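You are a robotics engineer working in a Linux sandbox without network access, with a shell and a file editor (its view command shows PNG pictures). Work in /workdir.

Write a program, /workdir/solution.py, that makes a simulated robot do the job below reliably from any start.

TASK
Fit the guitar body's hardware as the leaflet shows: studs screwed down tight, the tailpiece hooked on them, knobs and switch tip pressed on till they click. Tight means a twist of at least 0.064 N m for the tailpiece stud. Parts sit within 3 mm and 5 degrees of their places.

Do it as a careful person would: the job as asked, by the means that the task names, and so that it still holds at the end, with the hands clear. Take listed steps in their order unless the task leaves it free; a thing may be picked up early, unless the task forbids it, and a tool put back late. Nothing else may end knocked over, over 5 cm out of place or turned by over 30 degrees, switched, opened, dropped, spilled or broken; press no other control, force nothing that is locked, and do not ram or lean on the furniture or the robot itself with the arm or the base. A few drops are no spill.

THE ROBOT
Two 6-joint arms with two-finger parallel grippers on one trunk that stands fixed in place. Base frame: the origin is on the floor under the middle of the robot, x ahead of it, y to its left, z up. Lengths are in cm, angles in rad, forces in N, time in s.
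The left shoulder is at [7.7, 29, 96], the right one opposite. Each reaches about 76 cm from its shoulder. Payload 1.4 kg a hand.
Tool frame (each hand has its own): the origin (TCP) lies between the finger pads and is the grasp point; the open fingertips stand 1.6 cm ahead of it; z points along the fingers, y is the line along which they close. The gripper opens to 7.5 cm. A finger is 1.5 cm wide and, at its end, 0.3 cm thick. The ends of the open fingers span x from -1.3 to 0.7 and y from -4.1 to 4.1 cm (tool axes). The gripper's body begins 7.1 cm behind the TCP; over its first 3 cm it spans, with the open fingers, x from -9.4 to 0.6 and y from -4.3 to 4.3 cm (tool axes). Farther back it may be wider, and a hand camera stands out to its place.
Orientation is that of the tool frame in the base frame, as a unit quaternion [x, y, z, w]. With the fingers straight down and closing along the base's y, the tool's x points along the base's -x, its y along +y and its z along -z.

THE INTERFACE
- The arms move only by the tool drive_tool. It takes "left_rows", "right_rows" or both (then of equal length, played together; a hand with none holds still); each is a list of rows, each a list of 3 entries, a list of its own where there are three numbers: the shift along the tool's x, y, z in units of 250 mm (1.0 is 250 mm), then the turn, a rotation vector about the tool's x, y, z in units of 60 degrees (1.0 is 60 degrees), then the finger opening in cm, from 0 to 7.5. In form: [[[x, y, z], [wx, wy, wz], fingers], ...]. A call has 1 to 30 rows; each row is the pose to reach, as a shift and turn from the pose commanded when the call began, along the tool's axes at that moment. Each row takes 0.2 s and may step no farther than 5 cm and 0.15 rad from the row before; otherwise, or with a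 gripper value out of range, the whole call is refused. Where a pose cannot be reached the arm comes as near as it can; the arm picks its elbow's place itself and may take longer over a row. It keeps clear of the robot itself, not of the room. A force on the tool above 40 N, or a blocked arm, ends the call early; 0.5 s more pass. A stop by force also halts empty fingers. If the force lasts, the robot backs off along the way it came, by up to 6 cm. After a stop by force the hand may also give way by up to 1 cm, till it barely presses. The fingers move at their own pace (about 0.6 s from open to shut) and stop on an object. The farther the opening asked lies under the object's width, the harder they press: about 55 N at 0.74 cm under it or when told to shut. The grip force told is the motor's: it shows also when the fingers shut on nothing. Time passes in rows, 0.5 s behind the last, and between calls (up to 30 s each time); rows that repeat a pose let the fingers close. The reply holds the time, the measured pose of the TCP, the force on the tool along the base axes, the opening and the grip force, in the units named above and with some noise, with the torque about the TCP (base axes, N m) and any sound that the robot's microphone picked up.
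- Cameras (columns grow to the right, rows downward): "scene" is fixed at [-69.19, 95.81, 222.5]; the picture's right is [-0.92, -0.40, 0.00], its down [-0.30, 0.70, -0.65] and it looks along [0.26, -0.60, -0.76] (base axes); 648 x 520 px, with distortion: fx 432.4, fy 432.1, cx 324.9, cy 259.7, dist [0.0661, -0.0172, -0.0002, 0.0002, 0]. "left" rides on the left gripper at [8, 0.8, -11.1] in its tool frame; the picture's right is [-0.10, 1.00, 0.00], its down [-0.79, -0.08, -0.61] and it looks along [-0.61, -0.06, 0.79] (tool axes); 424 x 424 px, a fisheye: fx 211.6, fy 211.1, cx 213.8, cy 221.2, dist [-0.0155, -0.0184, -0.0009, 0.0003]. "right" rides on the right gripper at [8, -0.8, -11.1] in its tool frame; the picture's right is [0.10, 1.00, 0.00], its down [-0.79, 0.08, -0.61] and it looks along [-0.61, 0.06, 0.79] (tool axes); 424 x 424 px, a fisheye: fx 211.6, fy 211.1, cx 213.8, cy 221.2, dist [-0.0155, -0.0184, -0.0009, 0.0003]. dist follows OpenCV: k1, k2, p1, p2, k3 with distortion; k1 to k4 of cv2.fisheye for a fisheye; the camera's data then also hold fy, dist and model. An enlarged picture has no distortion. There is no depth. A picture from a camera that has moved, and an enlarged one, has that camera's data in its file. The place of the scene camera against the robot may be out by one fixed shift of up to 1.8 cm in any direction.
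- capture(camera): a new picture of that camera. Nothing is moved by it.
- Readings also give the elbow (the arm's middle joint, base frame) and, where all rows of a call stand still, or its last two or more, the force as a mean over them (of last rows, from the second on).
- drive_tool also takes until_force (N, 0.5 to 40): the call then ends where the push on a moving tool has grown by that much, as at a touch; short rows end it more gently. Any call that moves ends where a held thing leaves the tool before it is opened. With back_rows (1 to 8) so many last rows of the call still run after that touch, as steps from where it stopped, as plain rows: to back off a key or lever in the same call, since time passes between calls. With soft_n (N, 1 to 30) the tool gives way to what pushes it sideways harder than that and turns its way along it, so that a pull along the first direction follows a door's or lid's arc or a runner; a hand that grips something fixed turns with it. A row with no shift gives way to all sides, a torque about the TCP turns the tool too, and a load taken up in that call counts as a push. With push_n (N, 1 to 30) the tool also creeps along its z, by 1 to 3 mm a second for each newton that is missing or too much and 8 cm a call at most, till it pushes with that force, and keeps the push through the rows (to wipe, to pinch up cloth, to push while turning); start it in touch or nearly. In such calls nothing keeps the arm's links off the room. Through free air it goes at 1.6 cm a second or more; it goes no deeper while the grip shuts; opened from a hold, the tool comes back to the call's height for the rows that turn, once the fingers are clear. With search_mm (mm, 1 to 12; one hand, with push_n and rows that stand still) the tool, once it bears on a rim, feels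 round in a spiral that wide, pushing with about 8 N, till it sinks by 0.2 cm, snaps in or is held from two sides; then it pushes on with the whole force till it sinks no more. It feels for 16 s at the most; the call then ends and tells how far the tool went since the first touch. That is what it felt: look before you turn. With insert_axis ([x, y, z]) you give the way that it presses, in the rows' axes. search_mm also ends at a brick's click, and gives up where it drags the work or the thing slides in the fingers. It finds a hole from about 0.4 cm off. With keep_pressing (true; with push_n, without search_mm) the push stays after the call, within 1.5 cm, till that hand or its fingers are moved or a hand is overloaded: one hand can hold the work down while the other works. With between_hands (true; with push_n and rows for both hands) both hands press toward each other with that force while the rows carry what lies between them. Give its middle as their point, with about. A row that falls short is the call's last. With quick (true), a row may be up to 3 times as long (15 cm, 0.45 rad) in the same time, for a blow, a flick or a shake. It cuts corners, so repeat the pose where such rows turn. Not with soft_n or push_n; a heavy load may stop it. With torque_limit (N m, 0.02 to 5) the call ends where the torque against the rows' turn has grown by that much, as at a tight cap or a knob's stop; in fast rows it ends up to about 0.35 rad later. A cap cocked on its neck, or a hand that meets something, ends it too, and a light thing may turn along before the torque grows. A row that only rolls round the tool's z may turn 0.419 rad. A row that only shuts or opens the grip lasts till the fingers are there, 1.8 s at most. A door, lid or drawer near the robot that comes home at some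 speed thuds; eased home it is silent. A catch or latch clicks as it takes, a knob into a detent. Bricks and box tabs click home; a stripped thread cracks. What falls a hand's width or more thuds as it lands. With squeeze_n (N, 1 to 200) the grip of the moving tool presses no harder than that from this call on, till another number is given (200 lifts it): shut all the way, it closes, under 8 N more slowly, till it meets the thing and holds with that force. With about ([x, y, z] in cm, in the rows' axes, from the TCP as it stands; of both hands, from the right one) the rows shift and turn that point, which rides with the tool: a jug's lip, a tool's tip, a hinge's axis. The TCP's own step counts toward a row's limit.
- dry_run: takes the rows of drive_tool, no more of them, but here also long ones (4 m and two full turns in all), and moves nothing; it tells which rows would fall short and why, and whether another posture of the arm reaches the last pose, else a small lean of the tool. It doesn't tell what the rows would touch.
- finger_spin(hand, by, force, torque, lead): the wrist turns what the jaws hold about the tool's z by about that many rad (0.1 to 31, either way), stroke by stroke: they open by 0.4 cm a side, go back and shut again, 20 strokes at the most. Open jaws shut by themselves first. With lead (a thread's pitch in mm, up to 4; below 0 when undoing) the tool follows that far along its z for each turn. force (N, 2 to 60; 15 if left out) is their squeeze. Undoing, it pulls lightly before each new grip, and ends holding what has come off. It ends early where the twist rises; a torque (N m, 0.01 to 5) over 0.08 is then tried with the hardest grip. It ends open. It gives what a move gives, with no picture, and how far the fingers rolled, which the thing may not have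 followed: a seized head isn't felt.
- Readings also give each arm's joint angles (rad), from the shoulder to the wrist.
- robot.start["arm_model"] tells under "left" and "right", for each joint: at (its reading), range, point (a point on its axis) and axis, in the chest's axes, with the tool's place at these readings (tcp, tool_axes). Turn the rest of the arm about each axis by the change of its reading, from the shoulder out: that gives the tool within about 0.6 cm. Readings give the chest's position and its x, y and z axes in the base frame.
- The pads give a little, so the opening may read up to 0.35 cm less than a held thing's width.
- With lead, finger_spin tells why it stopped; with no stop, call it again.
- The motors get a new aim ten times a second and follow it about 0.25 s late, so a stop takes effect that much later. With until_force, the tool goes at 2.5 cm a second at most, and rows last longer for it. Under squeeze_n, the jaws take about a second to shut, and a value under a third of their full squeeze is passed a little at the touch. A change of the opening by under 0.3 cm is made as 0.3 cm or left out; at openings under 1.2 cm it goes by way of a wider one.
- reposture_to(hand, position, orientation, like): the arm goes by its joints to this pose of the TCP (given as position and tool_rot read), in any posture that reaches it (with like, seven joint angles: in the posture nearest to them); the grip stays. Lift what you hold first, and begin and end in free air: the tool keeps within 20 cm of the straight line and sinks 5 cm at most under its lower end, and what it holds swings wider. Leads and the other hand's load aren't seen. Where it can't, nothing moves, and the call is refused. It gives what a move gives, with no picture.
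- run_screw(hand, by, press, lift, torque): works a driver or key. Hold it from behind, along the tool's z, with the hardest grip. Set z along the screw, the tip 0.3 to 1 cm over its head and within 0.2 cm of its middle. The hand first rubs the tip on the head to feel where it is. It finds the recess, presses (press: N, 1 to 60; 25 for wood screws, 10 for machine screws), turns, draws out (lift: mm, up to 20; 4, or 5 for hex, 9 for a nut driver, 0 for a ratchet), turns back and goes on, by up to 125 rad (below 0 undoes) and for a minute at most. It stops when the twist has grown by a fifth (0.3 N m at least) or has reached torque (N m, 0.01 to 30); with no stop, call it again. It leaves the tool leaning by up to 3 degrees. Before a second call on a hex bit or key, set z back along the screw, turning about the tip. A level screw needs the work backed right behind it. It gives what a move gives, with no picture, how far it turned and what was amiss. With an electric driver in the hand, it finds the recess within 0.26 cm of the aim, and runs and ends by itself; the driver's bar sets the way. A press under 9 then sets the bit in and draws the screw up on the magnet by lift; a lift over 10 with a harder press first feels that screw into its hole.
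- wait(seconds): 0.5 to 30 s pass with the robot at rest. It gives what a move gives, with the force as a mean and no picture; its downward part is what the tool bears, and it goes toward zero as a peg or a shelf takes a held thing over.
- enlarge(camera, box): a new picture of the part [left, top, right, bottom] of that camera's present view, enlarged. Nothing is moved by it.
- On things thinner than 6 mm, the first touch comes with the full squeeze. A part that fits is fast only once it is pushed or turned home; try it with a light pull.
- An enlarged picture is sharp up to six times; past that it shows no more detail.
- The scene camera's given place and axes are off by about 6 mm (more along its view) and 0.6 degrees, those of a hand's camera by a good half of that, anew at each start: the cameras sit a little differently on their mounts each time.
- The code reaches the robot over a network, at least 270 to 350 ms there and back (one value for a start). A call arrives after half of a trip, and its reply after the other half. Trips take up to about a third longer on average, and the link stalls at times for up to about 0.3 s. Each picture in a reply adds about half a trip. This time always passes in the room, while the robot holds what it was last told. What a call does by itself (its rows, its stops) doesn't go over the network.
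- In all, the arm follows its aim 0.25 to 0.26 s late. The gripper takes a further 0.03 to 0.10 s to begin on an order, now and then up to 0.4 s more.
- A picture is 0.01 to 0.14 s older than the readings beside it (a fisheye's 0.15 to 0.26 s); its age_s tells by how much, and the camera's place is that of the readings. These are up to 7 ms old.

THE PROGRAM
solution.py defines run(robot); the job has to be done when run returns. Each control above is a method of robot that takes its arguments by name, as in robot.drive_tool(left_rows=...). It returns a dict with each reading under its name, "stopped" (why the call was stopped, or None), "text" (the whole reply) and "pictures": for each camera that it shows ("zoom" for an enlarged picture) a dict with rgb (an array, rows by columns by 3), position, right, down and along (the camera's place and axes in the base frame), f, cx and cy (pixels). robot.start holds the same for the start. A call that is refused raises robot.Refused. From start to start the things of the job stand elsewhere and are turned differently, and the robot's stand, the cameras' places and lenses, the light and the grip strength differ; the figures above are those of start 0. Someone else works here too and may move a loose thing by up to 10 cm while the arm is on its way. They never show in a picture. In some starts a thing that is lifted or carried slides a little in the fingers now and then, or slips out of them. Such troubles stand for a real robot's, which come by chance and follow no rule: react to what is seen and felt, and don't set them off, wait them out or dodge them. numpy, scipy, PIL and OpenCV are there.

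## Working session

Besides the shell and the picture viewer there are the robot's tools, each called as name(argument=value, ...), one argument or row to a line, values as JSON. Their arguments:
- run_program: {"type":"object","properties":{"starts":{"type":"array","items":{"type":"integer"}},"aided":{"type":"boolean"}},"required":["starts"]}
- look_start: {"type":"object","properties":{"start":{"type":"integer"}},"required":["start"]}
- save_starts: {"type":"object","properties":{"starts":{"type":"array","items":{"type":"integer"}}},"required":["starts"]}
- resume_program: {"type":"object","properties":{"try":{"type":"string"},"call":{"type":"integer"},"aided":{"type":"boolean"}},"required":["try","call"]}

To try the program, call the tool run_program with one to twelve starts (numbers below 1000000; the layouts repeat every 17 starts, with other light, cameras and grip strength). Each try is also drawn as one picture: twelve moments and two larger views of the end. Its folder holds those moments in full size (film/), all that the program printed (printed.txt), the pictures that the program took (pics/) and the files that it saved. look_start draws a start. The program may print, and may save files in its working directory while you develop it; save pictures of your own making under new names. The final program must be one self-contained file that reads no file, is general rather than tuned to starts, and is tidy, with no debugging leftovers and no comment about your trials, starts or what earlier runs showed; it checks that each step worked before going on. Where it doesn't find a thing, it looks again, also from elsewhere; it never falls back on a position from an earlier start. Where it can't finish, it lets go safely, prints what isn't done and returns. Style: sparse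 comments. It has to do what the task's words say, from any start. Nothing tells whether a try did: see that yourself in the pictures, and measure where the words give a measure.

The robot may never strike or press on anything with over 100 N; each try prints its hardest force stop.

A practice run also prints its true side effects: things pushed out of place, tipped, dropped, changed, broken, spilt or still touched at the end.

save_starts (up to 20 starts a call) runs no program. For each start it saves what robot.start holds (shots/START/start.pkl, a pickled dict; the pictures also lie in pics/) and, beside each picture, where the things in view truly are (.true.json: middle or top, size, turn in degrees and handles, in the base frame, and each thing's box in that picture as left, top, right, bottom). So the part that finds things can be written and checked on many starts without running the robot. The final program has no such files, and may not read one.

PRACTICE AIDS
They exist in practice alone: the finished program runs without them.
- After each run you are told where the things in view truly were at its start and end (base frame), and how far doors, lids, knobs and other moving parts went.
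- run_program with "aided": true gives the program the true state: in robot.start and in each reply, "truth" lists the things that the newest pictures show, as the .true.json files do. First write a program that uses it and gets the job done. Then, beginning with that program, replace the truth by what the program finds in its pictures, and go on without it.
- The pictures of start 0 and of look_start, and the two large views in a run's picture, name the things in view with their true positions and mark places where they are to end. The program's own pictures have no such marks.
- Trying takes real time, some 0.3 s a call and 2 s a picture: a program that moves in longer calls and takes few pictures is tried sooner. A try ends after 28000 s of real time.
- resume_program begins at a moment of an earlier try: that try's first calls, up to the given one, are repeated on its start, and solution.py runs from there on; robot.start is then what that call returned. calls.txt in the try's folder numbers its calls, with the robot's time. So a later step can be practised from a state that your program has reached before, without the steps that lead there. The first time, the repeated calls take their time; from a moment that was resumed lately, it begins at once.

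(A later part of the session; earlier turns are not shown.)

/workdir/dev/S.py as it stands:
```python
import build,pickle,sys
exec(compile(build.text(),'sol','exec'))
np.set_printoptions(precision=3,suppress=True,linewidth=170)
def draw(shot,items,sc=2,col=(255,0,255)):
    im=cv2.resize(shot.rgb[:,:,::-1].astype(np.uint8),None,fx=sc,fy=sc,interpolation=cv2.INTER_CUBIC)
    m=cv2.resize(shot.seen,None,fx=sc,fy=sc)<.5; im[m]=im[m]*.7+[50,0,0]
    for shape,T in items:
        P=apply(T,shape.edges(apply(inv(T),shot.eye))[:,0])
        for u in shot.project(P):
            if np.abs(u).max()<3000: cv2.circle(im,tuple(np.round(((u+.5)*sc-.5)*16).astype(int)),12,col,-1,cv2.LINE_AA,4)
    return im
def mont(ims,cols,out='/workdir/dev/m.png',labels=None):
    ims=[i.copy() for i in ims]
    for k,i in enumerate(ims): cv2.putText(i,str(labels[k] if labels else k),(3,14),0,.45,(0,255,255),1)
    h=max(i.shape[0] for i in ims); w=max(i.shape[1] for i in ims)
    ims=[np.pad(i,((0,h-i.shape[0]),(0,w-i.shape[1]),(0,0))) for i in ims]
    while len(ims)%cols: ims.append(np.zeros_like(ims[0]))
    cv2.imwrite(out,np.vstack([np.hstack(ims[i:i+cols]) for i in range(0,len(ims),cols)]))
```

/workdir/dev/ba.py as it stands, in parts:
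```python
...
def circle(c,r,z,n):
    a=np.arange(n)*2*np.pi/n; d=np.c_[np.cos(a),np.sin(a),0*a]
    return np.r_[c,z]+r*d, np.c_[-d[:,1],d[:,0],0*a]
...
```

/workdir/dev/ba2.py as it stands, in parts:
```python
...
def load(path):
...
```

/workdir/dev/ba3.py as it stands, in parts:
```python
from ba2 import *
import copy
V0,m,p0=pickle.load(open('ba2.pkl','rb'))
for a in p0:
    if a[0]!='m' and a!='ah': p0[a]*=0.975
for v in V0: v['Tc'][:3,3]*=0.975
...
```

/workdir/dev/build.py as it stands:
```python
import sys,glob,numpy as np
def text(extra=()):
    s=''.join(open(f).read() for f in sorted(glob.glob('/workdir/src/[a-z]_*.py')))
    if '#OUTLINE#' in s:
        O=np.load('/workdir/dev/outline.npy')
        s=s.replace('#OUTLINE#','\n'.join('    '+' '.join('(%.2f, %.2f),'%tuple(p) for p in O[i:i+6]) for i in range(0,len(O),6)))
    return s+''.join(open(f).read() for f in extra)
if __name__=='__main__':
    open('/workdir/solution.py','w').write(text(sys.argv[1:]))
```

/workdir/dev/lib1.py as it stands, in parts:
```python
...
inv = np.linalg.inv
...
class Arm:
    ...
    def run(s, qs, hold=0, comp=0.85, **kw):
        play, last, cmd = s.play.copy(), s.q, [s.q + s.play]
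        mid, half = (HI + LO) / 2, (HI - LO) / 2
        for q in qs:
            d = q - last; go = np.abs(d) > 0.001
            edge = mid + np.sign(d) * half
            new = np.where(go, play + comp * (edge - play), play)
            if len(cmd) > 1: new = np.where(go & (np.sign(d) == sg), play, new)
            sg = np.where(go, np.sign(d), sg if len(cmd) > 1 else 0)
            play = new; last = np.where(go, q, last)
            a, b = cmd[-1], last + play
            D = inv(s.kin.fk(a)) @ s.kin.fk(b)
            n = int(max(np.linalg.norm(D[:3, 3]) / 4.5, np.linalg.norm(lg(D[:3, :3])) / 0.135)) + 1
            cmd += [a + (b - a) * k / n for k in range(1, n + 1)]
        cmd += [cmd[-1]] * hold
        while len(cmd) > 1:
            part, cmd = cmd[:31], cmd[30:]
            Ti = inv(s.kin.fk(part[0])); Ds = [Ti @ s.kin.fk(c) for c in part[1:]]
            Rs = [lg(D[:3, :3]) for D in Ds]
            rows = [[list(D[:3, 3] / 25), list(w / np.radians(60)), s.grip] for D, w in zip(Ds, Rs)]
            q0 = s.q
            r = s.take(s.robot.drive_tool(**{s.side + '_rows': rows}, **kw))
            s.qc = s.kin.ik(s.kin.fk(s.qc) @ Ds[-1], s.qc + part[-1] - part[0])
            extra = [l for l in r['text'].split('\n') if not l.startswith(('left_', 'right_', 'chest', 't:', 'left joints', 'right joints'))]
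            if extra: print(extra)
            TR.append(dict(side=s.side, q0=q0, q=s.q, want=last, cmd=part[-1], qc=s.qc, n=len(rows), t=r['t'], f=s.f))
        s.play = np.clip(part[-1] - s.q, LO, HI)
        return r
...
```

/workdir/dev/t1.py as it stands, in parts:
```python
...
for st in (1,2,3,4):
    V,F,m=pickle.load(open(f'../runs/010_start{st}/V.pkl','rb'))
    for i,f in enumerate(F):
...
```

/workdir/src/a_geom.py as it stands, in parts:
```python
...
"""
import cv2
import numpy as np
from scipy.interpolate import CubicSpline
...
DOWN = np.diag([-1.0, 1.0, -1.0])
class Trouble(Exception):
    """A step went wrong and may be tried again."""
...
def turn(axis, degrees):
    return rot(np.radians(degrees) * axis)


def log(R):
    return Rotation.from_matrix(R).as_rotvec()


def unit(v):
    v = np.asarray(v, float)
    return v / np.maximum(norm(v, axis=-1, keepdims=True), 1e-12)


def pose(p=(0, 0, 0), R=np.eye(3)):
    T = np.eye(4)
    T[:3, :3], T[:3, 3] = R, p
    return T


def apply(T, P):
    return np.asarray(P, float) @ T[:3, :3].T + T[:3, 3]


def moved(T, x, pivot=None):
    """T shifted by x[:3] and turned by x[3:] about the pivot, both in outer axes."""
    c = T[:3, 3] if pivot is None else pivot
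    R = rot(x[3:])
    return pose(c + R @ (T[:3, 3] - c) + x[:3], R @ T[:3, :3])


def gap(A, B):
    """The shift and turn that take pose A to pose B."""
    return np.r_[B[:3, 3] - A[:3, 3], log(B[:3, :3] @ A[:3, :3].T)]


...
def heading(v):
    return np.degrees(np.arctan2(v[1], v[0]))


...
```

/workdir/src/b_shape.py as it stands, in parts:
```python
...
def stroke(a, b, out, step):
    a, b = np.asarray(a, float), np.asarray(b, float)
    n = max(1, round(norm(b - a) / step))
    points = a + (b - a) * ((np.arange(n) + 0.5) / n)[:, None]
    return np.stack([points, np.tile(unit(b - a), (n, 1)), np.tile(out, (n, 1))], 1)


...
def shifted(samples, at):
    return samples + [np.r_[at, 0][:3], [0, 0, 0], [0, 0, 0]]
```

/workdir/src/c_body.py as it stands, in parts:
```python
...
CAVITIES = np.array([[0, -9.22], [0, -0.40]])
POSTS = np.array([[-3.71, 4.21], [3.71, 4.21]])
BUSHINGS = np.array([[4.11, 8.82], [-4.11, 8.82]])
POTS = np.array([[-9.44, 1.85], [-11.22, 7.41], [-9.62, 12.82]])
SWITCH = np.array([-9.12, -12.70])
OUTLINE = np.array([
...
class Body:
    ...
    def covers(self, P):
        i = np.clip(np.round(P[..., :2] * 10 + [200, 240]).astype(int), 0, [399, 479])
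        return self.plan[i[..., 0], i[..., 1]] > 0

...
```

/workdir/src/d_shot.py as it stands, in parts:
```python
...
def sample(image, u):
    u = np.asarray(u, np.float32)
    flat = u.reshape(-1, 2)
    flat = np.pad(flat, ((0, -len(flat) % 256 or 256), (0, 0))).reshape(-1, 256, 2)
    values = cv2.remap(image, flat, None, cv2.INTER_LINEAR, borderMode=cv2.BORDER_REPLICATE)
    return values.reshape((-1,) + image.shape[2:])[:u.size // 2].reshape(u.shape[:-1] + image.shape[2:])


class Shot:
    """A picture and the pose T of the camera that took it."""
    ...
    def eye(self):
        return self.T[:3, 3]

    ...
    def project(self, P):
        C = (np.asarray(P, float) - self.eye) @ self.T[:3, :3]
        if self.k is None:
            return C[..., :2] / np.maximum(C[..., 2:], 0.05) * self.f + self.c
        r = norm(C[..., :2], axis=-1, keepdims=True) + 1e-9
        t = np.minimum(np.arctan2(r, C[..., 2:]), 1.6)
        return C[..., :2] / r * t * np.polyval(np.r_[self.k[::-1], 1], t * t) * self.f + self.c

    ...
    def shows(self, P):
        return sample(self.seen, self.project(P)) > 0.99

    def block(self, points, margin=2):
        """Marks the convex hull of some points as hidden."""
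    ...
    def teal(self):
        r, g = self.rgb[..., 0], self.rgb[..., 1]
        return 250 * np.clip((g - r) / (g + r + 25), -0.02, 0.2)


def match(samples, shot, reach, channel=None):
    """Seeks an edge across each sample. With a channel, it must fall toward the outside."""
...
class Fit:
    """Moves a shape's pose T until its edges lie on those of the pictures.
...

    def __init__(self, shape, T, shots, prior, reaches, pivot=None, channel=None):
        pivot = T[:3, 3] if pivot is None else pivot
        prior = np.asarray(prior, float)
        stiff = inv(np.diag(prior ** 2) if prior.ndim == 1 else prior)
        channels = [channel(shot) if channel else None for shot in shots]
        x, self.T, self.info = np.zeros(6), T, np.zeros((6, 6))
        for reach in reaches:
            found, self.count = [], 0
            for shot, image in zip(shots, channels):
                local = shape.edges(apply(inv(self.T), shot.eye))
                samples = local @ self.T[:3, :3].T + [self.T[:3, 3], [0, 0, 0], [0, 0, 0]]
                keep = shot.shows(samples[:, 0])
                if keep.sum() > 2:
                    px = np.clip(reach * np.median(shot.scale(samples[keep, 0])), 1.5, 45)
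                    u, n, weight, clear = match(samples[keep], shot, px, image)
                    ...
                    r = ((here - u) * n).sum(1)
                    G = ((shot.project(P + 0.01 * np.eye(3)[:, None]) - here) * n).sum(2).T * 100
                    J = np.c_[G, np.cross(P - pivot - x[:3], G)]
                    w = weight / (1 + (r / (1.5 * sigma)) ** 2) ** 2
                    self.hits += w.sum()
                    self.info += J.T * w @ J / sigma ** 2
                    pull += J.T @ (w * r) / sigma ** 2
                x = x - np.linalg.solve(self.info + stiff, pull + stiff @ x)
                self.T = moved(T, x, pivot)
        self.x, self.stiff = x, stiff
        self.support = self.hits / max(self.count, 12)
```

View /workdir/dev/m.png

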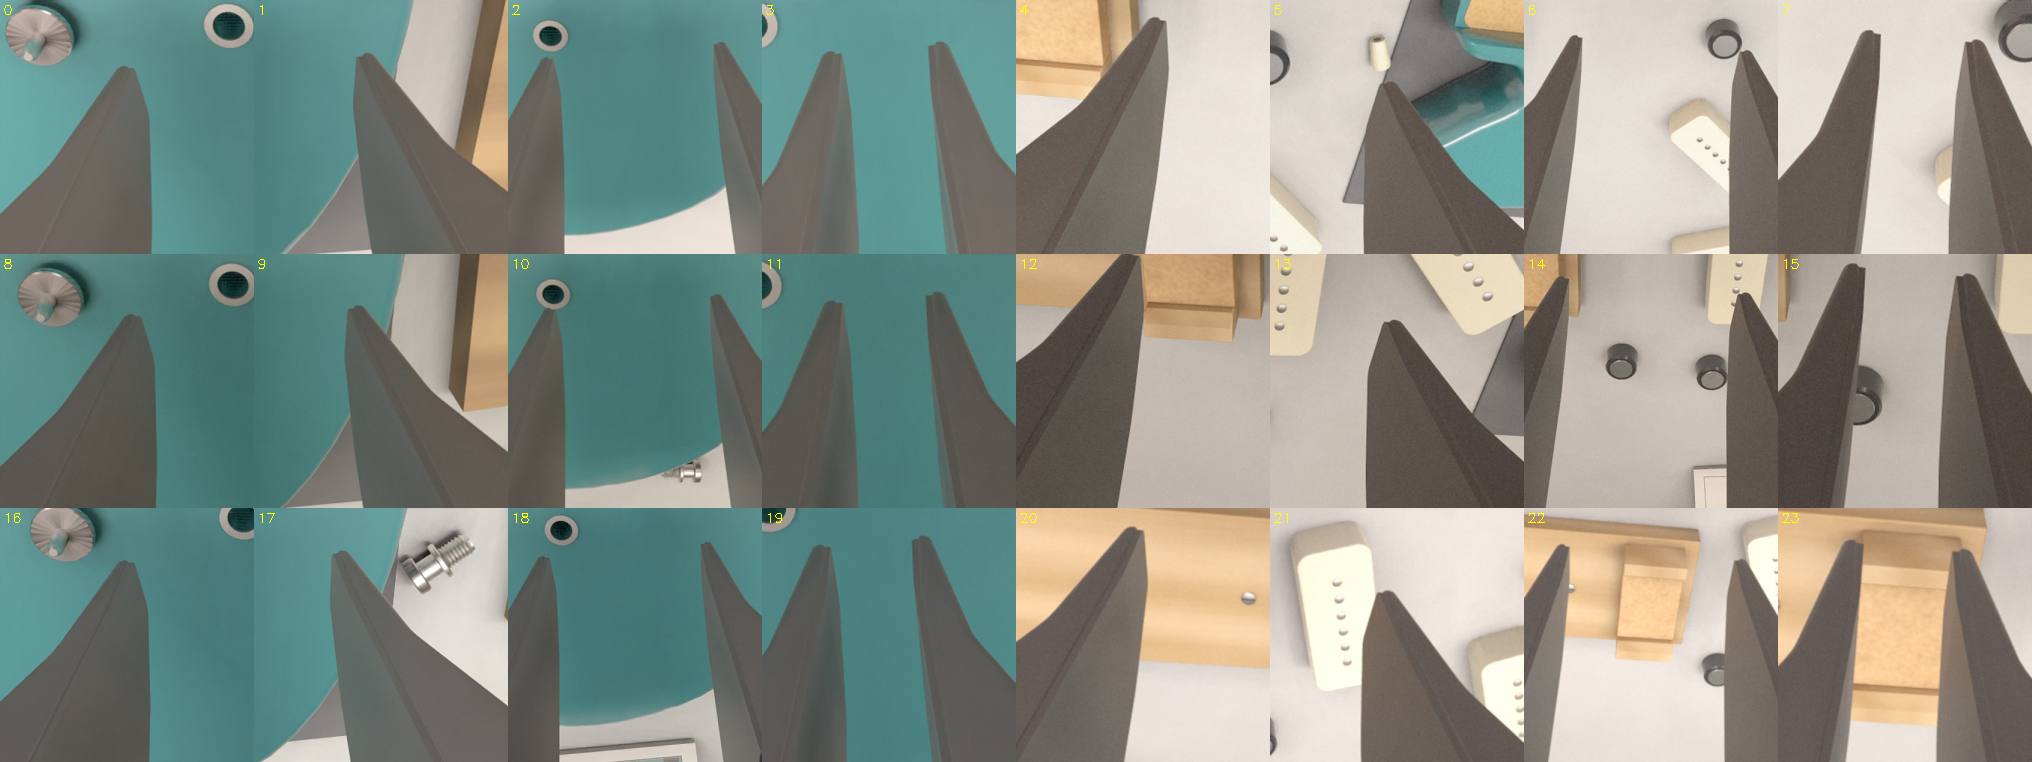

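```bash
cd /workdir/dev && cat > fing.py <<'E'
from S import *
from scipy.optimize import least_squares
sets=[]
for st in (1,2,3,4):
    V,F,m=pickle.load(open(f'../runs/010_start{st}/V.pkl','rb'))
    for side in('left','right'): sets.append([(f['w'],Shot(f['pic'],f['mount'])) for f in F if f['side']==side])
names='t0 t1 z1 t2 xb hyp yin xs yh'.split(); p0=np.array([.3,.75,-1.6,2.2,-.45,.93,0,0,0.])
XF=.62
def model(p,w):
    t0,t1,z1,t2,xb,hyp,yin,xs,yh=p; out=[]
    def line(a,b,o,n): 
        a,b=np.array(a,float),np.array(b,float); return np.stack([a+(b-a)*np.linspace(.12,.88,n)[:,None],np.tile(unit(b-a),(n,1)),np.tile(o,(n,1))],1)
    S=np.vstack([line([XF,t0,1.55],[XF+xs*(1.6-z1),t1,z1],Y,12),line([XF+xs*(1.6-z1),t1,z1],[XF+xs*5.6,t2,-4],Y,8),line([XF-.03,.06,1.57],[XF-.03,.26,1.57],Z,4),
        line([XF,yin,1.6],[xb,yin,1.6],-Y,6),line([xb,yin,1.6],[xb-4*hyp,yin+yh,-2.4],-Y,12)])
    S[:,0,1]+=w/2
    return S,S*[1,-1,1]
def samples(p,w,eye):
    a,b=model(p,w); ka=np.ones(len(a),bool);kb=ka.copy()
    if w/2-eye[1]<.5: ka[24:]=False
    if w/2+eye[1]<.5: kb[24:]=False
    return np.vstack([a[ka],b[kb]])
x=np.r_[p0,np.zeros(6*len(sets))]
for reach in (30,20,10,6,4,3,2):
    obs=[]
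    for i,s in enumerate(sets):
        for w,shot in s:
            if shot.k is not None and reach>10: continue
            T=moved(np.eye(4),x[9+6*i:15+6*i]); S=samples(x[:9],w,shot.eye); S=S@T[:3,:3].T; S[:,0]+=T[:3,3]
            k=shot.shows(S[:,0]); ch=-np.log(shot.rgb[...,1]+10)*100
            u,n,wt,_=match(S[k],shot,reach if shot.k is None else 1.5,ch); obs.append((i,w,shot,k,u,n,wt*(1 if shot.k is None else 1)))
    def res(x):
        out=[]
        for i,w,shot,k,u,n,wt in obs:
            T=moved(np.eye(4),x[9+6*i:15+6*i]); P=apply(T,samples(x[:9],w,shot.eye)[k,0]); out.append(((shot.project(P)-u)*n).sum(1)*np.sqrt(wt))
        return np.concatenate(out)
    pr=np.r_[np.ones(9)*2,np.tile([.25,.25,.3,.005,.005,.005],len(sets))]
    x=least_squares(lambda x:np.r_[res(x),(x-np.r_[p0,np.zeros(len(x)-9)])/pr*.7],x,loss='soft_l1',f_scale=max(reach/6,.5),max_nfev=8).x
    print(reach,np.median(abs(res(x)))*1.48,dict(zip(names,x[:9].round(3))))
print(x[9:].reshape(-1,6)*[1,1,1,57,57,57])
class Fg:
    def __init__(s,w): s.w=w
    def edges(s,eye): return samples(x[:9],s.w,eye)
mont([draw(sh,[(Fg(w),moved(np.eye(4),x[9+6*i:15+6*i]))],1) for i in (0,1) for w,sh in [sets[i][j] for j in(0,1,3,5)]],4)
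E
python3 fing.py
```

```text
30 1.8352256264277973 {'t0': np.float64(0.296), 't1': np.float64(0.813), 'z1': np.float64(-1.485), 't2': np.float64(2.148), 'xb': np.float64(-0.572), 'hyp': np.float64(0.847), 'yin': np.float64(0.026), 'xs': np.float64(0.008), 'yh': np.float64(0.061)}
20 0.9672556092700625 {'t0': np.float64(0.281), 't1': np.float64(0.785), 'z1': np.float64(-1.26), 't2': np.float64(1.957), 'xb': np.float64(-0.699), 'hyp': np.float64(0.779), 'yin': np.float64(0.015), 'xs': np.float64(-0.009), 'yh': np.float64(0.062)}
10 0.7212295541170245 {'t0': np.float64(0.273), 't1': np.float64(0.758), 'z1': np.float64(-1.129), 't2': np.float64(1.913), 'xb': np.float64(-0.751), 'hyp': np.float64(0.772), 'yin': np.float64(0.013), 'xs': np.float64(-0.014), 'yh': np.float64(0.07)}
6 0.7314094520466161 {'t0': np.float64(0.27), 't1': np.float64(0.76), 'z1': np.float64(-1.144), 't2': np.float64(1.922), 'xb': np.float64(-0.769), 'hyp': np.float64(0.765), 'yin': np.float64(0.013), 'xs': np.float64(-0.015), 'yh': np.float64(0.069)}
4 0.7408439232685803 {'t0': np.float64(0.27), 't1': np.float64(0.76), 'z1': np.float64(-1.144), 't2': np.float64(1.917), 'xb': np.float64(-0.778), 'hyp': np.float64(0.761), 'yin': np.float64(0.013), 'xs': np.float64(-0.014), 'yh': np.float64(0.068)}
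3 0.7358861733952755 {'t0': np.float64(0.269), 't1': np.float64(0.764), 'z1': np.float64(-1.142), 't2': np.float64(1.923), 'xb': np.float64(-0.782), 'hyp': np.float64(0.763), 'yin': np.float64(0.013), 'xs': np.float64(-0.016), 'yh': np.float64(0.071)}
2 0.7166977593283791 {'t0': np.float64(0.268), 't1': np.float64(0.764), 'z1': np.float64(-1.144), 't2': np.float64(1.923), 'xb': np.float64(-0.812), 'hyp': np.float64(0.744), 'yin': np.float64(0.014), 'xs': np.float64(-0.017), 'yh': np.float64(0.067)}
[[ 0.059 -0.047 -0.307  0.09  -0.151 -0.128]
 [ 0.042  0.217  0.064 -0.001 -0.473  0.184]
 [-0.284  0.056 -0.046 -0.182 -0.689  0.399]
 [ 0.324 -0.177 -0.552 -0.228 -0.621  0.177]
 [-0.234 -0.022  0.243 -0.03  -0.235  0.253]
 [ 0.827 -0.074 -0.569  0.231 -0.268  0.335]
 [-0.278 -0.25   0.597  0.174 -0.833  0.146]
 [ 0.394 -0.014 -0.51  -0.303 -0.541 -0.227]]
```

View /workdir/dev/m.png

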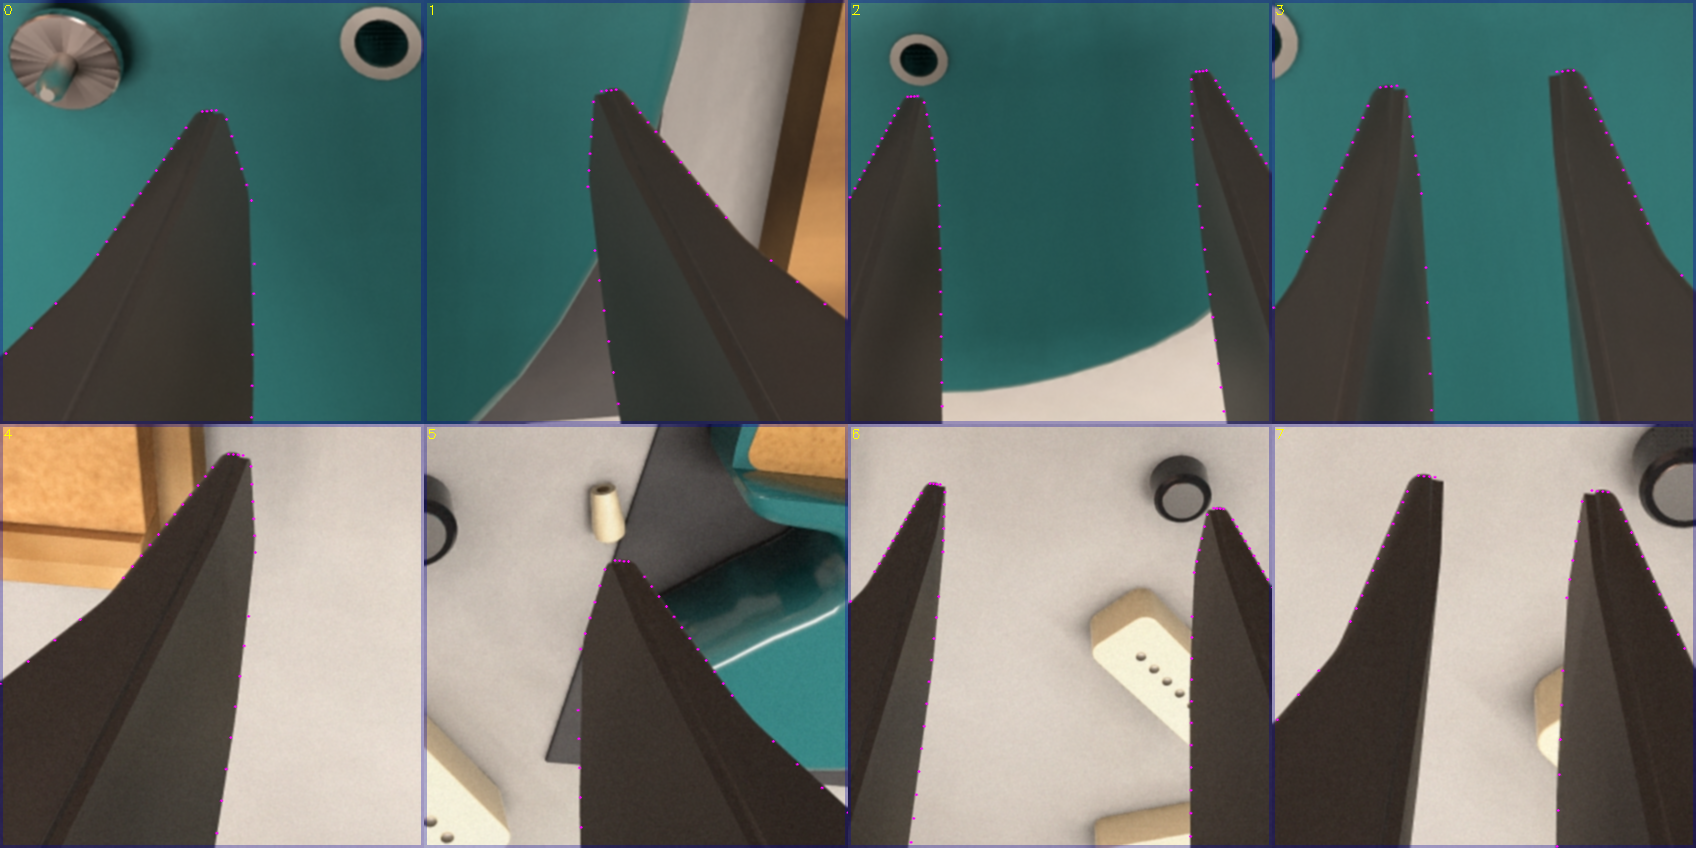

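```bash
cd /workdir && python3 - <<'E'
import re
s=open('src/c_body.py').read()
s=s.replace("POSTS = np.array([[-3.71, 4.21], [3.71, 4.21]])","POSTS = np.array([[-3.715, 4.216], [3.715, 4.216]])")
s=s.replace("BUSHINGS = np.array([[4.11, 8.82], [-4.11, 8.82]])","BUSHINGS = np.array([[4.113, 8.828], [-4.113, 8.828]])")
s=s.replace("POTS = np.array([[-9.44, 1.85], [-11.22, 7.41], [-9.62, 12.82]])","POTS = np.array([[-9.44, 1.856], [-11.237, 7.423], [-9.63, 12.835]])")
s=s.replace("SWITCH = np.array([-9.12, -12.70])","SWITCH = np.array([-9.022, -12.539])")
open('src/c_body.py','w').write(s)
E
cat > src/e_chain.py <<'E'
# ---------------------------------------------------------------- kinematics

JOINTS = [0, 1, 3, 4, 5, 6]


def lever(r):
    """Carries a shift and turn over to a point that lies r farther on."""
    M = np.eye(6)
    M[:3, 3:] = np.cross(np.eye(3), r).T
    return M


def frame(columns, p=(0, 0, 0)):
    return pose(p, Rotation.from_matrix(np.array(columns, float).T).as_matrix())


class Chain:
    """An arm as the robot itself reckons it."""

    MASSES = np.array([1.47, 0.98, 0.47, 0.4, 0.7])

    def __init__(self, model, chest):
        self.zero, self.range = np.array(model['at'])[JOINTS], np.array(model['range'])[JOINTS]
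        self.points, self.axes = np.array(model['point'])[JOINTS] + chest, unit(model['axis'])[JOINTS]
        self.home = frame(model['tool_axes'], np.array(model['tcp']) + chest)

    def forward(self, q):
        """The tool's pose, its Jacobian and the torques of gravity."""
        R, t, axes, points = np.eye(3), np.zeros(3), np.zeros((6, 3)), np.zeros((6, 3))
        for i in range(6):
            axes[i], points[i] = R @ self.axes[i], R @ self.points[i] + t
            R = R @ rot(self.axes[i] * (q[i] - self.zero[i]))
            t = points[i] - R @ self.points[i]
        T = pose(t, R) @ self.home
        centres = np.vstack([(points[1:-1] + points[2:]) / 2, points[5] + T[:3, :3] @ [1, 0, 3]])
        moments = np.cumsum((self.MASSES[:, None] * centres)[::-1], 0)[::-1]
        moments -= np.cumsum(self.MASSES[::-1])[::-1, None] * points[1:]
        gravity = np.r_[0, 0.0981 * (axes[1:, 1] * moments[:, 0] - axes[1:, 0] * moments[:, 1])]
        return T, np.vstack([np.cross(axes, T[:3, 3] - points).T, axes.T]), gravity

    def tool(self, q):
        return self.forward(q)[0]

    def allows(self, q, margin=0.05):
        return q is not None and (q > self.range[:, 0] + margin).all() and (q < self.range[:, 1] - margin).all()


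class Calibration:
    """Learns from sightings of the body where the tool truly is at given joint readings.

    Unknown are the arm's base, its joints' offsets, their sag and backlash, and the tool's seat.
    """

    MEAN = np.r_[np.zeros(18), -0.003, -0.002, -0.0005, -0.0005, -0.0015, -0.0015, np.zeros(6)]
    SPREAD = np.r_[3, 3, 0.8, 0.015, 0.015, 0.04, [0.04] * 6, 1e-6, 0.002, 0.004, 0.015, 0.02, 1e-6,
                   [0.001] * 6, [0.15] * 3, [0.008] * 3]
    NOISE = np.diag(np.r_[[0.05] * 3, [0.002] * 3] ** 2)

    def __init__(self, chain, base):
        self.chain = chain
        self.restart(base)

    def restart(self, base):
        self.base, self.x, self.cov, self.sightings = base, self.MEAN.copy(), np.diag(self.SPREAD ** 2), []
        self.bias, self.bias_at = np.zeros(6), np.zeros(6)

    def model(self, q, way):
        x, gravity = self.x, self.chain.forward(q)[2]
        T, J, _ = self.chain.forward(q + x[6:12] + x[12:18] * gravity + x[18:24] * way)
        shoulder = apply(self.base, self.chain.points[1])
        base = moved(self.base, x[:6], shoulder)
        T = base @ T @ pose(x[24:27], rot(x[27:]))
        J = np.kron(np.eye(2), base[:3, :3]) @ J
        return T, J, np.hstack([lever(T[:3, 3] - shoulder - x[:3]), J, J * gravity, J * way, np.kron(np.eye(2), T[:3, :3])])

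    def predict(self, q, way):
        """The model, with what it missed at the latest sighting if that was near."""
        T, J, _ = self.model(q, way)
        return moved(T, self.bias * np.exp(-(norm(q - self.bias_at) / 0.6) ** 2)), J

    def doubt(self, q, way):
        H = self.model(q, way)[2]
        return H @ self.cov @ H.T + 4 * self.NOISE

    def learn(self, q, way, T, info):
        weight = np.linalg.solve(np.eye(6) + info @ self.NOISE, info)
        self.sightings = [s for s in self.sightings if norm(s[0] - q) > 0.08][-50:] + [(q, way, T, weight)]
        for _ in range(3 if len(self.sightings) < 6 else 1):
            A, b = np.diag(self.SPREAD ** -2), (self.MEAN - self.x) / self.SPREAD ** 2
            for at, moving, seen, W in self.sightings:
                guess, _, H = self.model(at, moving)
                r = gap(guess, seen)
                trust = 1 / (1 + r @ W @ r / 30) if len(self.sightings) > 5 else 1
                A, b = A + trust * H.T @ W @ H, b + trust * H.T @ W @ r
            self.cov = inv(A)
            self.x = self.x + self.cov @ b
        self.bias, self.bias_at = self.NOISE @ weight @ gap(self.model(q, way)[0], T), q

    def solve(self, T, q, way=0):
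        for _ in range(25):
            guess, J = self.predict(q, way)
            step = np.linalg.lstsq(J, gap(guess, T), rcond=None)[0]
            q = q + step / max(1, abs(step).max() / 0.5)
            if abs(step).max() < 2e-5:
                return q
        return None

    def posture(self, T, margin=0.05):
        """Elbow-up joint angles for a pose, or None."""
        local = inv(self.base) @ T
        azimuth = heading(local[:3, 3] - self.chain.points[0])
        roll = (heading(local[:3, 1]) - 90 - azimuth + 180) % 360 - 180
        q = self.solve(T, np.r_[np.radians(azimuth) * self.chain.axes[0, 2], 0.6, 1.6, 0.9, 1.57, np.radians(roll)])
        return q if self.chain.allows(q, margin) else None


E
cat > src/f_arm.py <<'E'
# ---------------------------------------------------------------- arms

SLACK = np.array([6, 25, 14, 13, 13, 13]) / 1000     # half of each joint's dead band
SAG = np.array([0, -4, -1, -1, 0, 0]) / 1000         # its middle
BACKLASH = np.array([3, 2, 1, 1, 1.5, 1.5]) / 1000
SUBSETS = [np.flatnonzero([k >> j & 1 for j in range(6)]) for k in range(1, 64)]


class Fingers:
    """The outline of the fingertips in the tool frame."""

    def __init__(self, width):
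        self.half = width / 2

    def edges(self, eye):
        outer = np.vstack([stroke([0.62, 0.31, 1.3], [0.58, 0.72, -0.9], Y, 0.15),
                           stroke([0.59, 0.07, 1.57], [0.59, 0.25, 1.57], Z, 0.04)])
        inner = np.vstack([stroke([0.45, 0.014, 1.6], [-0.55, 0.014, 1.6], -Y, 0.2),
                           stroke([-1.1, 0.02, 1.15], [-3.4, 0.07, -1.9], -Y, 0.4)])
        return np.vstack([shifted(np.vstack([outer, inner]) if self.half - side * eye[1] > 0.5 else outer,
                                  [0, self.half]) * [1, side, 1] for side in (-1, 1)])

    def hulls(self):
        levels = [(1.62, -0.8, 0.3), (-1.15, -3.0, 0.8), (-7.2, -9.4, 4.0)]
        rings = [np.array([(x, self.half + y, z) for x in (0.66, back) for y in (0, thick)]) for z, back, thick in levels]
        fingers = [np.vstack(rings[k:k + 2]) * [1, side, 1] for k in (0, 1) for side in (-1, 1)]
        return fingers + [np.array([(x, y, z) for x in (1.2, -9.4) for y in (-7, 7) for z in (-6.6, -16)])]


class Arm:
    def __init__(self, robot, side, base):
        self.robot, self.side, self.grip = robot, side, 7.5
        self.chain = Chain(robot.start['arm_model'][side], robot.start['chest position'])
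        self.cal = Calibration(self.chain, base)
        self.q, self.way = np.array(robot.start[side + '_joint angles'])[JOINTS], np.zeros(6)
        self.read(robot.start)
        self.aim, self.edges = self.q.copy(), SAG + np.outer([-1, 1], SLACK)
        self.lens = robot.start['pictures'][side]
        self.mount = inv(self.chain.tool(self.q)) @ frame([self.lens[k] for k in ('right', 'down', 'along')],
                                                         self.lens['position'])

    def read(self, reply):
        q = np.array(reply[self.side + '_joint angles'])[JOINTS]
        T, J, _ = self.chain.forward(q)
        q += J[:3].T @ np.linalg.solve(J[:3] @ J[:3].T + 800 * np.eye(3), reply[self.side + '_position'] - T[:3, 3])
        self.way, self.q = np.clip(self.way + (q - self.q) / BACKLASH, -1, 1), q
        self.force, self.width = np.array(reply[self.side + '_force']), reply[self.side + '_gripper_width']
        return reply

    @property
    def tool(self):
        return self.cal.predict(self.q, self.way)[0]

    @property
    def camera(self):
        return self.tool @ self.mount

    def send(self, aims, **options):
        """Commands a list of joint angles, in as many rows and calls as they need."""
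        steps = [self.aim]
        for aim in aims:
            d = gap(self.chain.tool(steps[-1]), self.chain.tool(aim))
            steps += list(np.linspace(steps[-1], aim, int(max(norm(d[:3]) / 4.5, norm(d[3:]) / 0.135)) + 2)[1:])
        for first in range(1, len(steps), 30):
            origin = inv(self.chain.tool(self.aim))
            shifts = [origin @ self.chain.tool(aim) for aim in steps[first:first + 30]]
            rows = [[list(D[:3, 3] / 25), list(log(D[:3, :3]) * 3 / np.pi), self.grip] for D in shifts]
            reply = self.read(self.robot.drive_tool(**{self.side + '_rows': rows}, **options))
            self.aim = steps[first:first + 30][-1]
            if reply['stopped']:
                self.aim = self.q + np.clip(self.aim - self.q, *self.edges)
                break
        return reply

    def follow(self, path, hold=2, **options):
        """Moves freely along joint angles, each joint led by its dead band, and rests in the band's middle."""
        start, last, way, aims = self.q, self.q, np.zeros(6), []
        for q in path:
            moving = abs(q - last) > 0.001
            turned = np.where(moving, np.sign(q - last), way)
            lead = np.where(turned > 0, self.edges[1], np.where(turned < 0, self.edges[0], self.edges.mean(0)))
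            if (turned != way).any():
                aims.append(last + lead - turned * 0.3 * SLACK)
            way, last = turned, np.where(moving, q, last)
            aims.append(last + lead)
        reply = self.send(aims + aims[-1:] * hold + [last + self.edges.mean(0)], **options)
        short = last - self.q
        if reply['stopped'] or abs(short).max() > 0.06:
            self.aim = self.q + np.clip(self.aim - self.q, *self.edges)
            raise Trouble('the %s arm was held up (%s)' % (self.side, reply['stopped']))
        stuck = abs(self.q - start) < 0.0008
        change = np.where(stuck, way * 0.002 + short * 0.4, short * 0.4)
        self.edges += np.array([way < 0, way > 0]) * np.clip(change, -0.005, 0.005)
        self.edges = np.clip(self.edges, SAG + np.outer([-2, 0.1], SLACK), SAG + np.outer([-0.1, 2], SLACK))
        return reply

    def path(self, T, step=2.5):
        """Joint angles along a straight line."""
        here = self.tool
        d, path = gap(here, T), [self.q]
        for share in np.linspace(0, 1, int(max(norm(d[:3]), 28 * norm(d[3:])) / step) + 2)[1:]:
            q = self.cal.solve(moved(here, share * d), path[-1], self.way)
            if q is not None:
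                q = self.cal.solve(moved(here, share * d), q, np.clip(self.way + (q - self.q) / BACKLASH, -1, 1))
            if not self.chain.allows(q, 0.02):
                raise Trouble('a pose is out of reach')
            path.append(q)
        return path[1:]

    def line(self, T, step=2.5, **options):
        return self.follow(self.path(T, step), **options)

    def swing(self, T):
        """Moves by the joints."""
        q = self.cal.posture(T)
        if q is None:
            raise Trouble('a pose is out of reach')
        n = int(max(norm(T[:3, 3] - self.tool[:3, 3]) / 3.5, abs(q - self.q).max() / 0.1)) + 2
        return self.follow(np.linspace(self.q, q, n)[1:])

    def settle(self, T, within, point=(0, 0, 0), tries=12):
        """Nudges the joints that help most, until a point of the tool is in place.

        within holds the errors allowed: along x, y, z in cm, and about them in degrees.
        """
        within = np.r_[within[:3], np.radians(within[3:])]
        for _ in range(tries):
            here, J = self.cal.predict(self.q, self.way)
            scale = lever(here[:3, :3] @ point) / within[:, None]
            error, J = scale @ gap(here, T), scale @ J
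            if norm(error) < 1:
                return True
            best = np.inf
            for joints in SUBSETS:
                A = J[:, joints]
                step = np.linalg.solve(A.T @ A + 100 * np.eye(len(joints)), A.T @ error)
                cost = norm(error - A @ step) ** 2 + norm(A * 0.0015) ** 2
                if cost < best and abs(step).min() > 0.0005:
                    best, change = cost, np.bincount(joints, step, 6)
            if best == np.inf:
                return True
            lash = -self.cal.x[18:24] * (np.sign(change) - self.way) * (change != 0)
            self.follow([self.q + np.sign(change) * np.maximum(abs(change + lash), 0.0011)], hold=1)
        return False

    def jaws(self, width, **options):
        self.grip = width
        return self.send([self.aim] * 3, **options)

    def picture(self, at=None, span=3.0, fingers=True):
        """The whole view, or the part of it that is span cm wide about a point."""
        if at is None:
            picture = self.robot.capture(camera=self.side)['pictures'][self.side]
        else:
            whole = Shot(self.lens, self.camera)
            half = np.clip(whole.scale(at) * span / 2, 12, 130)
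            u = np.clip(whole.project(at), half, whole.size - half)
            box = [int(round(v)) for v in np.r_[u - half, u + half]]
            picture = self.robot.enlarge(camera=self.side, box=box)['pictures']['zoom']
        shot = Shot(picture, self.camera)
        for hull in Fingers(self.width).hulls() if fingers else ():
            shot.block(apply(self.tool, hull), 3)
        return shot


E
python3 - <<'E'
import pickle
s=pickle.load(open('/workdir/shots/0/start.pkl','rb')); print(s.keys()); print({k:v for k,v in s['pictures']['scene'].items() if k!='rgb'}); print(s['arm_model']['left'])
E
python3 - <<'E'
import pickle,glob
V,F,m=pickle.load(open('/workdir/runs/010_start1/V.pkl','rb'))
for f in F[:3]: print({k:v for k,v in f['pic'].items() if k!='rgb'})
E
```

```text
dict_keys(['stopped', 'text', 't', 'left_position', 'left_tool_rot', 'left_force', 'left_torque', 'left_gripper_width', 'left_grip_force', 'left_joint angles', 'left_elbow', 'right_position', 'right_tool_rot', 'right_force', 'right_torque', 'right_gripper_width', 'right_grip_force', 'right_joint angles', 'right_elbow', 'chest position', 'chest axes', 'pictures', 'arm_model'])
{'position': array([-69.19,  95.81, 222.5 ]), 'right': array([-0.9185, -0.3953,  0.    ]), 'down': array([-0.2995,  0.6958, -0.6528]), 'along': array([ 0.2581, -0.5996, -0.7575]), 'f': 432.4, 'cx': 324.9, 'cy': 259.7, 'fy': 432.1, 'dist': array([ 0.0661, -0.0172, -0.0002,  0.0002,  0.    ]), 'model': 'radial', 'age_s': 0.086}
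{'at': [0.53163, 0.24487, 0.0, 1.58162, 1.309, 1.55718, 0.51714], 'range': [[-2.58309, 3.01942], [-1.53589, 2.05949], [0.0, 0.0], [0.03491, 3.05433], [-1.53589, 1.53589], [0.03491, 3.10669], [-2.05949, 2.05949]], 'point': [[6.0, 30.0, -4.09], [7.72, 28.98, 0.0], [7.72, 28.98, 0.0], [13.24, 25.74, 25.61], [34.98, 12.95, 25.22], [38.42, 10.93, 17.84], [35.01, 12.88, 14.29]], 'axis': [[0.0, 0.0, -1.0], [0.507, 0.862, 0.0], [0.0, 0.0, 0.0], [0.507, 0.862, 0.0], [0.507, 0.862, 0.0], [0.8619, -0.507, 0.0061], [0.0017, 0.0149, 0.9999]], 'slides': [False, False, False, False, False, False, False], 'tcp': [30.59, 12.75, 1.2], 'tool_axes': [[-0.9999, 0.0146, 0.0015], [0.0146, 0.9998, -0.0149], [-0.0017, -0.0149, -0.9999]]}
{'position': array([28.51,  9.93, 97.23]), 'right': array([0.0987, 0.9951, 0.0032]), 'down': array([ 0.7896, -0.0802,  0.6084]), 'along': array([ 0.6057, -0.0576, -0.7937]), 'f': 1364.1, 'cx': 577.9, 'cy': 234.5, 'age_s': 0.223}
{'position': array([28.51,  9.93, 97.23]), 'right': array([0.0987, 0.9951, 0.0032]), 'down': array([ 0.7896, -0.0803,  0.6083]), 'along': array([ 0.6056, -0.0575, -0.7937]), 'f': 1339.4, 'cx': -179.7, 'cy': 275.5, 'age_s': 0.231}
{'position': array([28.52,  9.93, 97.23]), 'right': array([0.0986, 0.9952, 0.0033]), 'down': array([ 0.7897, -0.0803,  0.6082]), 'along': array([ 0.6055, -0.0574, -0.7938]), 'f': 211.6, 'cx': 213.8, 'cy': 221.2, 'fy': 211.1, 'dist': array([-0.0155, -0.0184, -0.0009,  0.0003]), 'model': 'fisheye', 'age_s': 0.235}
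```

```bash
cd /workdir && head -12 runs/010_start1/calls.txt && cat > src/g_sight.py <<'E'
# ---------------------------------------------------------------- finding the body

class Skyline:
    def __init__(self, body):
        self.edges = body.outline


def grid(low, high, step, z):
    x, y = np.meshgrid(np.arange(low[0], high[0], step), np.arange(low[1], high[1], step), indexing='ij')
    return np.stack([x, y, np.full_like(x, z, float)], -1)


def body_in(shot, body):
    """Where the body's plan best covers the teal of a picture, and how much of it does."""
    P = grid(shot.eye[:2] - 60, shot.eye[:2] + 60, 0.6, 0)
    u = shot.project(P)
    dull = sample(shot.rgb, u).min(-1) < 215
    votes = (np.where(sample(shot.teal(), u) > 28, 1, -0.6 * dull) * shot.shows(P)).astype(np.float32)
    local, best = grid([-24, -24], [24.1, 24.1], 0.6, 0), (0, None)
    for yaw in range(-180, 180, 5):
        inside = body.covers(local @ turn(Z, yaw)).astype(np.float32)
        plan = 2 * inside - cv2.dilate(inside, np.ones((9, 9)))
        score = cv2.matchTemplate(votes, plan, cv2.TM_CCORR) / inside.sum()
        i, j = np.unravel_index(score.argmax(), score.shape)
        if score[i, j] > best[0]:
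            best = score[i, j], pose(P[i + 40, j + 40], turn(Z, yaw))
    return best


class Bench:
    """Both arms and what they know of the body."""

    def __init__(self, robot):
        self.robot, self.body, self.fitted = robot, Body(), []
        base = pose([-42, 0, -78.4])
        self.left, self.right = Arm(robot, 'left', base), Arm(robot, 'right', base)

    def cover(self, shot, arm):
        for shape, T in self.fitted:
            shot.block(apply(T, shape.points), 2)
        other = self.right if arm is self.left else self.left
        for hull in Fingers(other.width).hulls():
            shot.block(apply(other.tool, hull), 8)
        return shot

    def sight(self, arm, shots, least=0.35):
        """Corrects the arm's calibration, and the pictures' poses, by the body's edges in them."""
        tool, doubt = arm.tool, arm.cal.doubt(arm.q, arm.way)
        corners = np.vstack([lever(np.array([x, y, 0]) - tool[:3, 3])[:2] for x in (-9, 9) for y in (-12, 12)])
        reach = 2.5 * np.sqrt(np.diag(corners @ doubt @ corners.T).max())
        masked = [self.cover(copy.deepcopy(shot), arm) for shot in shots]
        T = np.eye(4)
        if reach > 0.9:
            T = Fit(Skyline(self.body), T, masked[:1], doubt, np.geomspace(min(reach, 4), 0.4, 5), tool[:3, 3], Shot.teal).T
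        fit = Fit(self.body, T, masked, doubt, np.geomspace(np.clip(reach, 0.3, 0.7), 0.08, 4), tool[:3, 3], mean=np.eye(4))
        self.last = fit, masked
        if fit.support < least:
            return False
        arm.cal.learn(arm.q, arm.way, inv(fit.T) @ tool, fit.info)
        for shot in shots:
            shot.T = arm.camera
        return True

    def find_body(self, arm):
        for x, y in ((0, 0), (-6, 0), (6, 8), (6, -8), (-6, 12), (-6, -12)):
            try:
                arm.swing(arm.cal.base @ pose([42 + x, y + (3 if arm is self.left else 0), 99], self.facing(arm)))
            except Trouble:
                continue
            shot = arm.picture()
            share, T = body_in(shot, self.body)
            if share > 0.3:
                for each in (self.left, self.right):
                    if each is arm or not each.cal.sightings:
                        each.cal.restart(inv(T) @ arm.cal.base if each is not arm else each.cal.base)
                arm.cal.restart(inv(T) @ arm.cal.base)
                shot.T = arm.camera
                if self.sight(arm, [shot]):
                    return
        raise Trouble('the body is not in sight')

    def facing(self, arm):
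        return turn(Z, -25 if arm is self.left else 25) @ turn(Y, 8) @ DOWN

    def find_fingers(self, arm):
        """Finds where the camera truly sits on the hand."""
        fingers, shots = Fingers(7.5), []
        arm.jaws(7.5)
        for side in (-1, 1):
            shots.append(arm.picture(apply(arm.tool, [0, side * 3.9, 0.3]), 4.2, fingers=False))
        fit = Fit(Fingers(arm.width), arm.tool, shots, [0.5, 0.3, 0.6] + [0.005] * 3, np.geomspace(0.7, 0.03, 8),
                  arm.camera[:3, 3], lambda shot: -100 * np.log(shot.rgb[..., 1] + 10))
        self.last = fit, shots
        return fit


E
python3 - <<'E'
s=open('/workdir/src/a_geom.py').read()
s=s.replace('import cv2\n','import copy\n\nimport cv2\n'); open('/workdir/src/a_geom.py','w').write(s)
s=open('/workdir/src/d_shot.py').read()
s=s.replace("pivot=None, channel=None):","pivot=None, channel=None, mean=None):")
s=s.replace("""        x, self.T, self.info = np.zeros(6), T, np.zeros((6, 6))
""","""        mean = T if mean is None else mean
        x, self.T = np.r_[apply(T @ inv(mean), pivot) - pivot, gap(mean, T)[3:]], T
""").replace("self.T = moved(T, x, pivot)","self.T = moved(mean, x, pivot)")
open('/workdir/src/d_shot.py','w').write(s)
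E
cat > dev/hz.py <<'E'
# ---- dev harness
import pickle, io, time, os, sys, traceback
np.set_printoptions(precision=3, suppress=True, linewidth=170)
LOG = []
class Tap:
    def __init__(s, robot, n=0):
        s.robot, s.start, s.Refused, s.n = robot, robot.start, robot.Refused, n
        s.truth = {}; s.t = 0
    def __getattr__(s, name):
        def call(**kw):
            r = getattr(s.robot, name)(**kw); s.n += 1; LOG.append((name, kw, r)); s.t = r.get('t', s.t); s.r = r
            if 'truth' in r: s.truth = r['truth']
            extra = [l for l in r['text'].split('\n') if l and not l.startswith(('left_', 'right_', 'chest', 't:', 'left joints', 'right joints'))]
            if extra and name not in ('capture', 'enlarge'): print('   #%d' % s.n, ' | '.join(extra)[:300])
            return r
        return call
class Pk(pickle.Pickler):
    def persistent_id(s, o):
        if isinstance(o, Tap): return 'robot'
        if isinstance(o, type) and globals().get(o.__name__) is o and o.__module__ == Tap.__module__: return 'c' + o.__name__
        for k, v in SHARED.items():
            if o is v: return 'g' + k
SHARED = {k: v for k, v in globals().items() if isinstance(v, Solid)}
def dump(o, f):
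    with open(f, 'wb') as h: Pk(h).dump(o)
def load(f, robot=None):
    class Un(pickle.Unpickler):
        def persistent_load(s, k): return robot if k == 'robot' else globals()[k[1:]]
    return Un(open(f, 'rb')).load()
def checkpoint(b, name):
    dump((b.robot.n, b), name + '.ck'); print('checkpoint', name, 'call', b.robot.n, 't', b.robot.t)
def restore(robot, f):
    tap = Tap(robot); tap.n, b = load('/workdir/runs/' + f + '.ck', tap); b.body = Body(); return b
def draw(shot, items, sc=2, col=(255, 0, 255)):
    im = cv2.resize(shot.rgb[:, :, ::-1].astype(np.uint8), None, fx=sc, fy=sc, interpolation=cv2.INTER_CUBIC)
    m = cv2.resize(shot.seen, None, fx=sc, fy=sc) < .5; im[m] = im[m] * .8 + [40, 0, 0]
    for shape, T in items:
        P = apply(T, shape.edges(apply(inv(T), shot.eye))[:, 0])
        for u in shot.project(P):
            if np.abs(u).max() < 3000: cv2.circle(im, tuple(np.round(((u + .5) * sc - .5) * 16).astype(int)), 10, col, -1, cv2.LINE_AA, 4)
    return im
def mont(ims, cols, out='/workdir/dev/m.png', labels=None):
    ims = [i.copy() for i in ims]
    for k, i in enumerate(ims): cv2.putText(i, str(labels[k] if labels else k), (3, 14), 0, .45, (0, 255, 255), 1)
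    h = max(i.shape[0] for i in ims); w = max(i.shape[1] for i in ims)
    ims = [np.pad(i, ((0, h - i.shape[0]), (0, w - i.shape[1]), (0, 0))) for i in ims]
    while len(ims) % cols: ims.append(np.zeros_like(ims[0]))
    cv2.imwrite(out, np.vstack([np.hstack(ims[i:i + cols]) for i in range(0, len(ims), cols)]))
IMS = []
def show(label, shot, items=(), sc=1): IMS.append((label, draw(shot, items, sc)))
def deg(d): return np.r_[d[:3], np.degrees(d[3:])]
def guarded(f):
    def run(robot):
        try: f(robot)
        except Exception: traceback.print_exc(file=sys.stdout)
        for k in range(0, len(IMS), 20): mont([i[1] for i in IMS[k:k + 20]], 5 if len(IMS) > 12 else 4, 'show%d.png' % (k // 20), [i[0] for i in IMS[k:k + 20]])
        dump((robot.start, LOG), 'log.pkl')
    return run
E
cat > dev/S.py <<'E'
import build
exec(compile(build.text(['/workdir/dev/hz.py']),'sol','exec'))
E
cat > dev/e7.py <<'E'
@guarded
def run(robot):
    b=Bench(Tap(robot)); L,R=b.left,b.right
    R.swing(R.cal.base@pose([28,-35,98],DOWN))
    for A in (L,R):
        b.find_body(A); fit,m=b.last; print(A.side,fit.support,A.cal.base[:3,3],deg(fit.x)); show('first',m[0],[(b.body,fit.T)])
        A.swing(pose([0,0,9],b.facing(A))); ok=b.sight(A,[A.picture()]); fit,m=b.last; print(ok,fit.support,deg(fit.x)); show('2nd',m[0],[(b.body,fit.T)])
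        fit=b.find_fingers(A); print('fingers',fit.support,deg(gap(np.eye(4),inv(A.tool)@fit.T)))
        for s in b.last[1]: show('f',s,[(Fingers(A.width),fit.T)])
        cam=A.camera; new=inv(fit.T)@cam; D=A.mount@inv(new)
        A.cal.sightings=[(q,w,T@D,W) for q,w,T,W in A.cal.sightings]; A.mount=new
        q,w,T,W=A.cal.sightings[-1]; A.cal.learn(q,w,T,W*10)
        s=1 if A is L else -1
        for p,yaw,tilt in (([3,6,5],-60*s,0),([-4,8,4],20*s,-25),([-8,2,5],-20*s,20),([0,-6,6],-40*s,-10),([4,9,3],0,0)):
            T=pose(p,turn(Z,yaw)@turn(Y,tilt)@DOWN)
            try: A.swing(T)
            except Trouble as e: print(e); continue
            e=deg(gap(A.tool,T)); ok=b.sight(A,[A.picture()]); fit,m=b.last; print('move err',e,ok,round(fit.support,2),'cal err',deg(fit.x))
        show('n',m[0],[(b.body,fit.T)])
        if A is L:
            checkpoint(b,'left'); A.swing(pose([-8,35,18],DOWN))
    checkpoint(b,'both')
E
python3 dev/build.py dev/hz.py dev/e7.py && python3 -c "import solution"
```

```text
1 1.7 s drive_tool
2 4.3 s drive_tool
3 6.5 s drive_tool
4 6.8 s enlarge
5 7.2 s enlarge
6 7.7 s capture
7 10.3 s drive_tool
8 10.6 s enlarge
9 11.0 s capture
10 13.6 s drive_tool
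11 13.9 s enlarge
12 14.3 s capture
```

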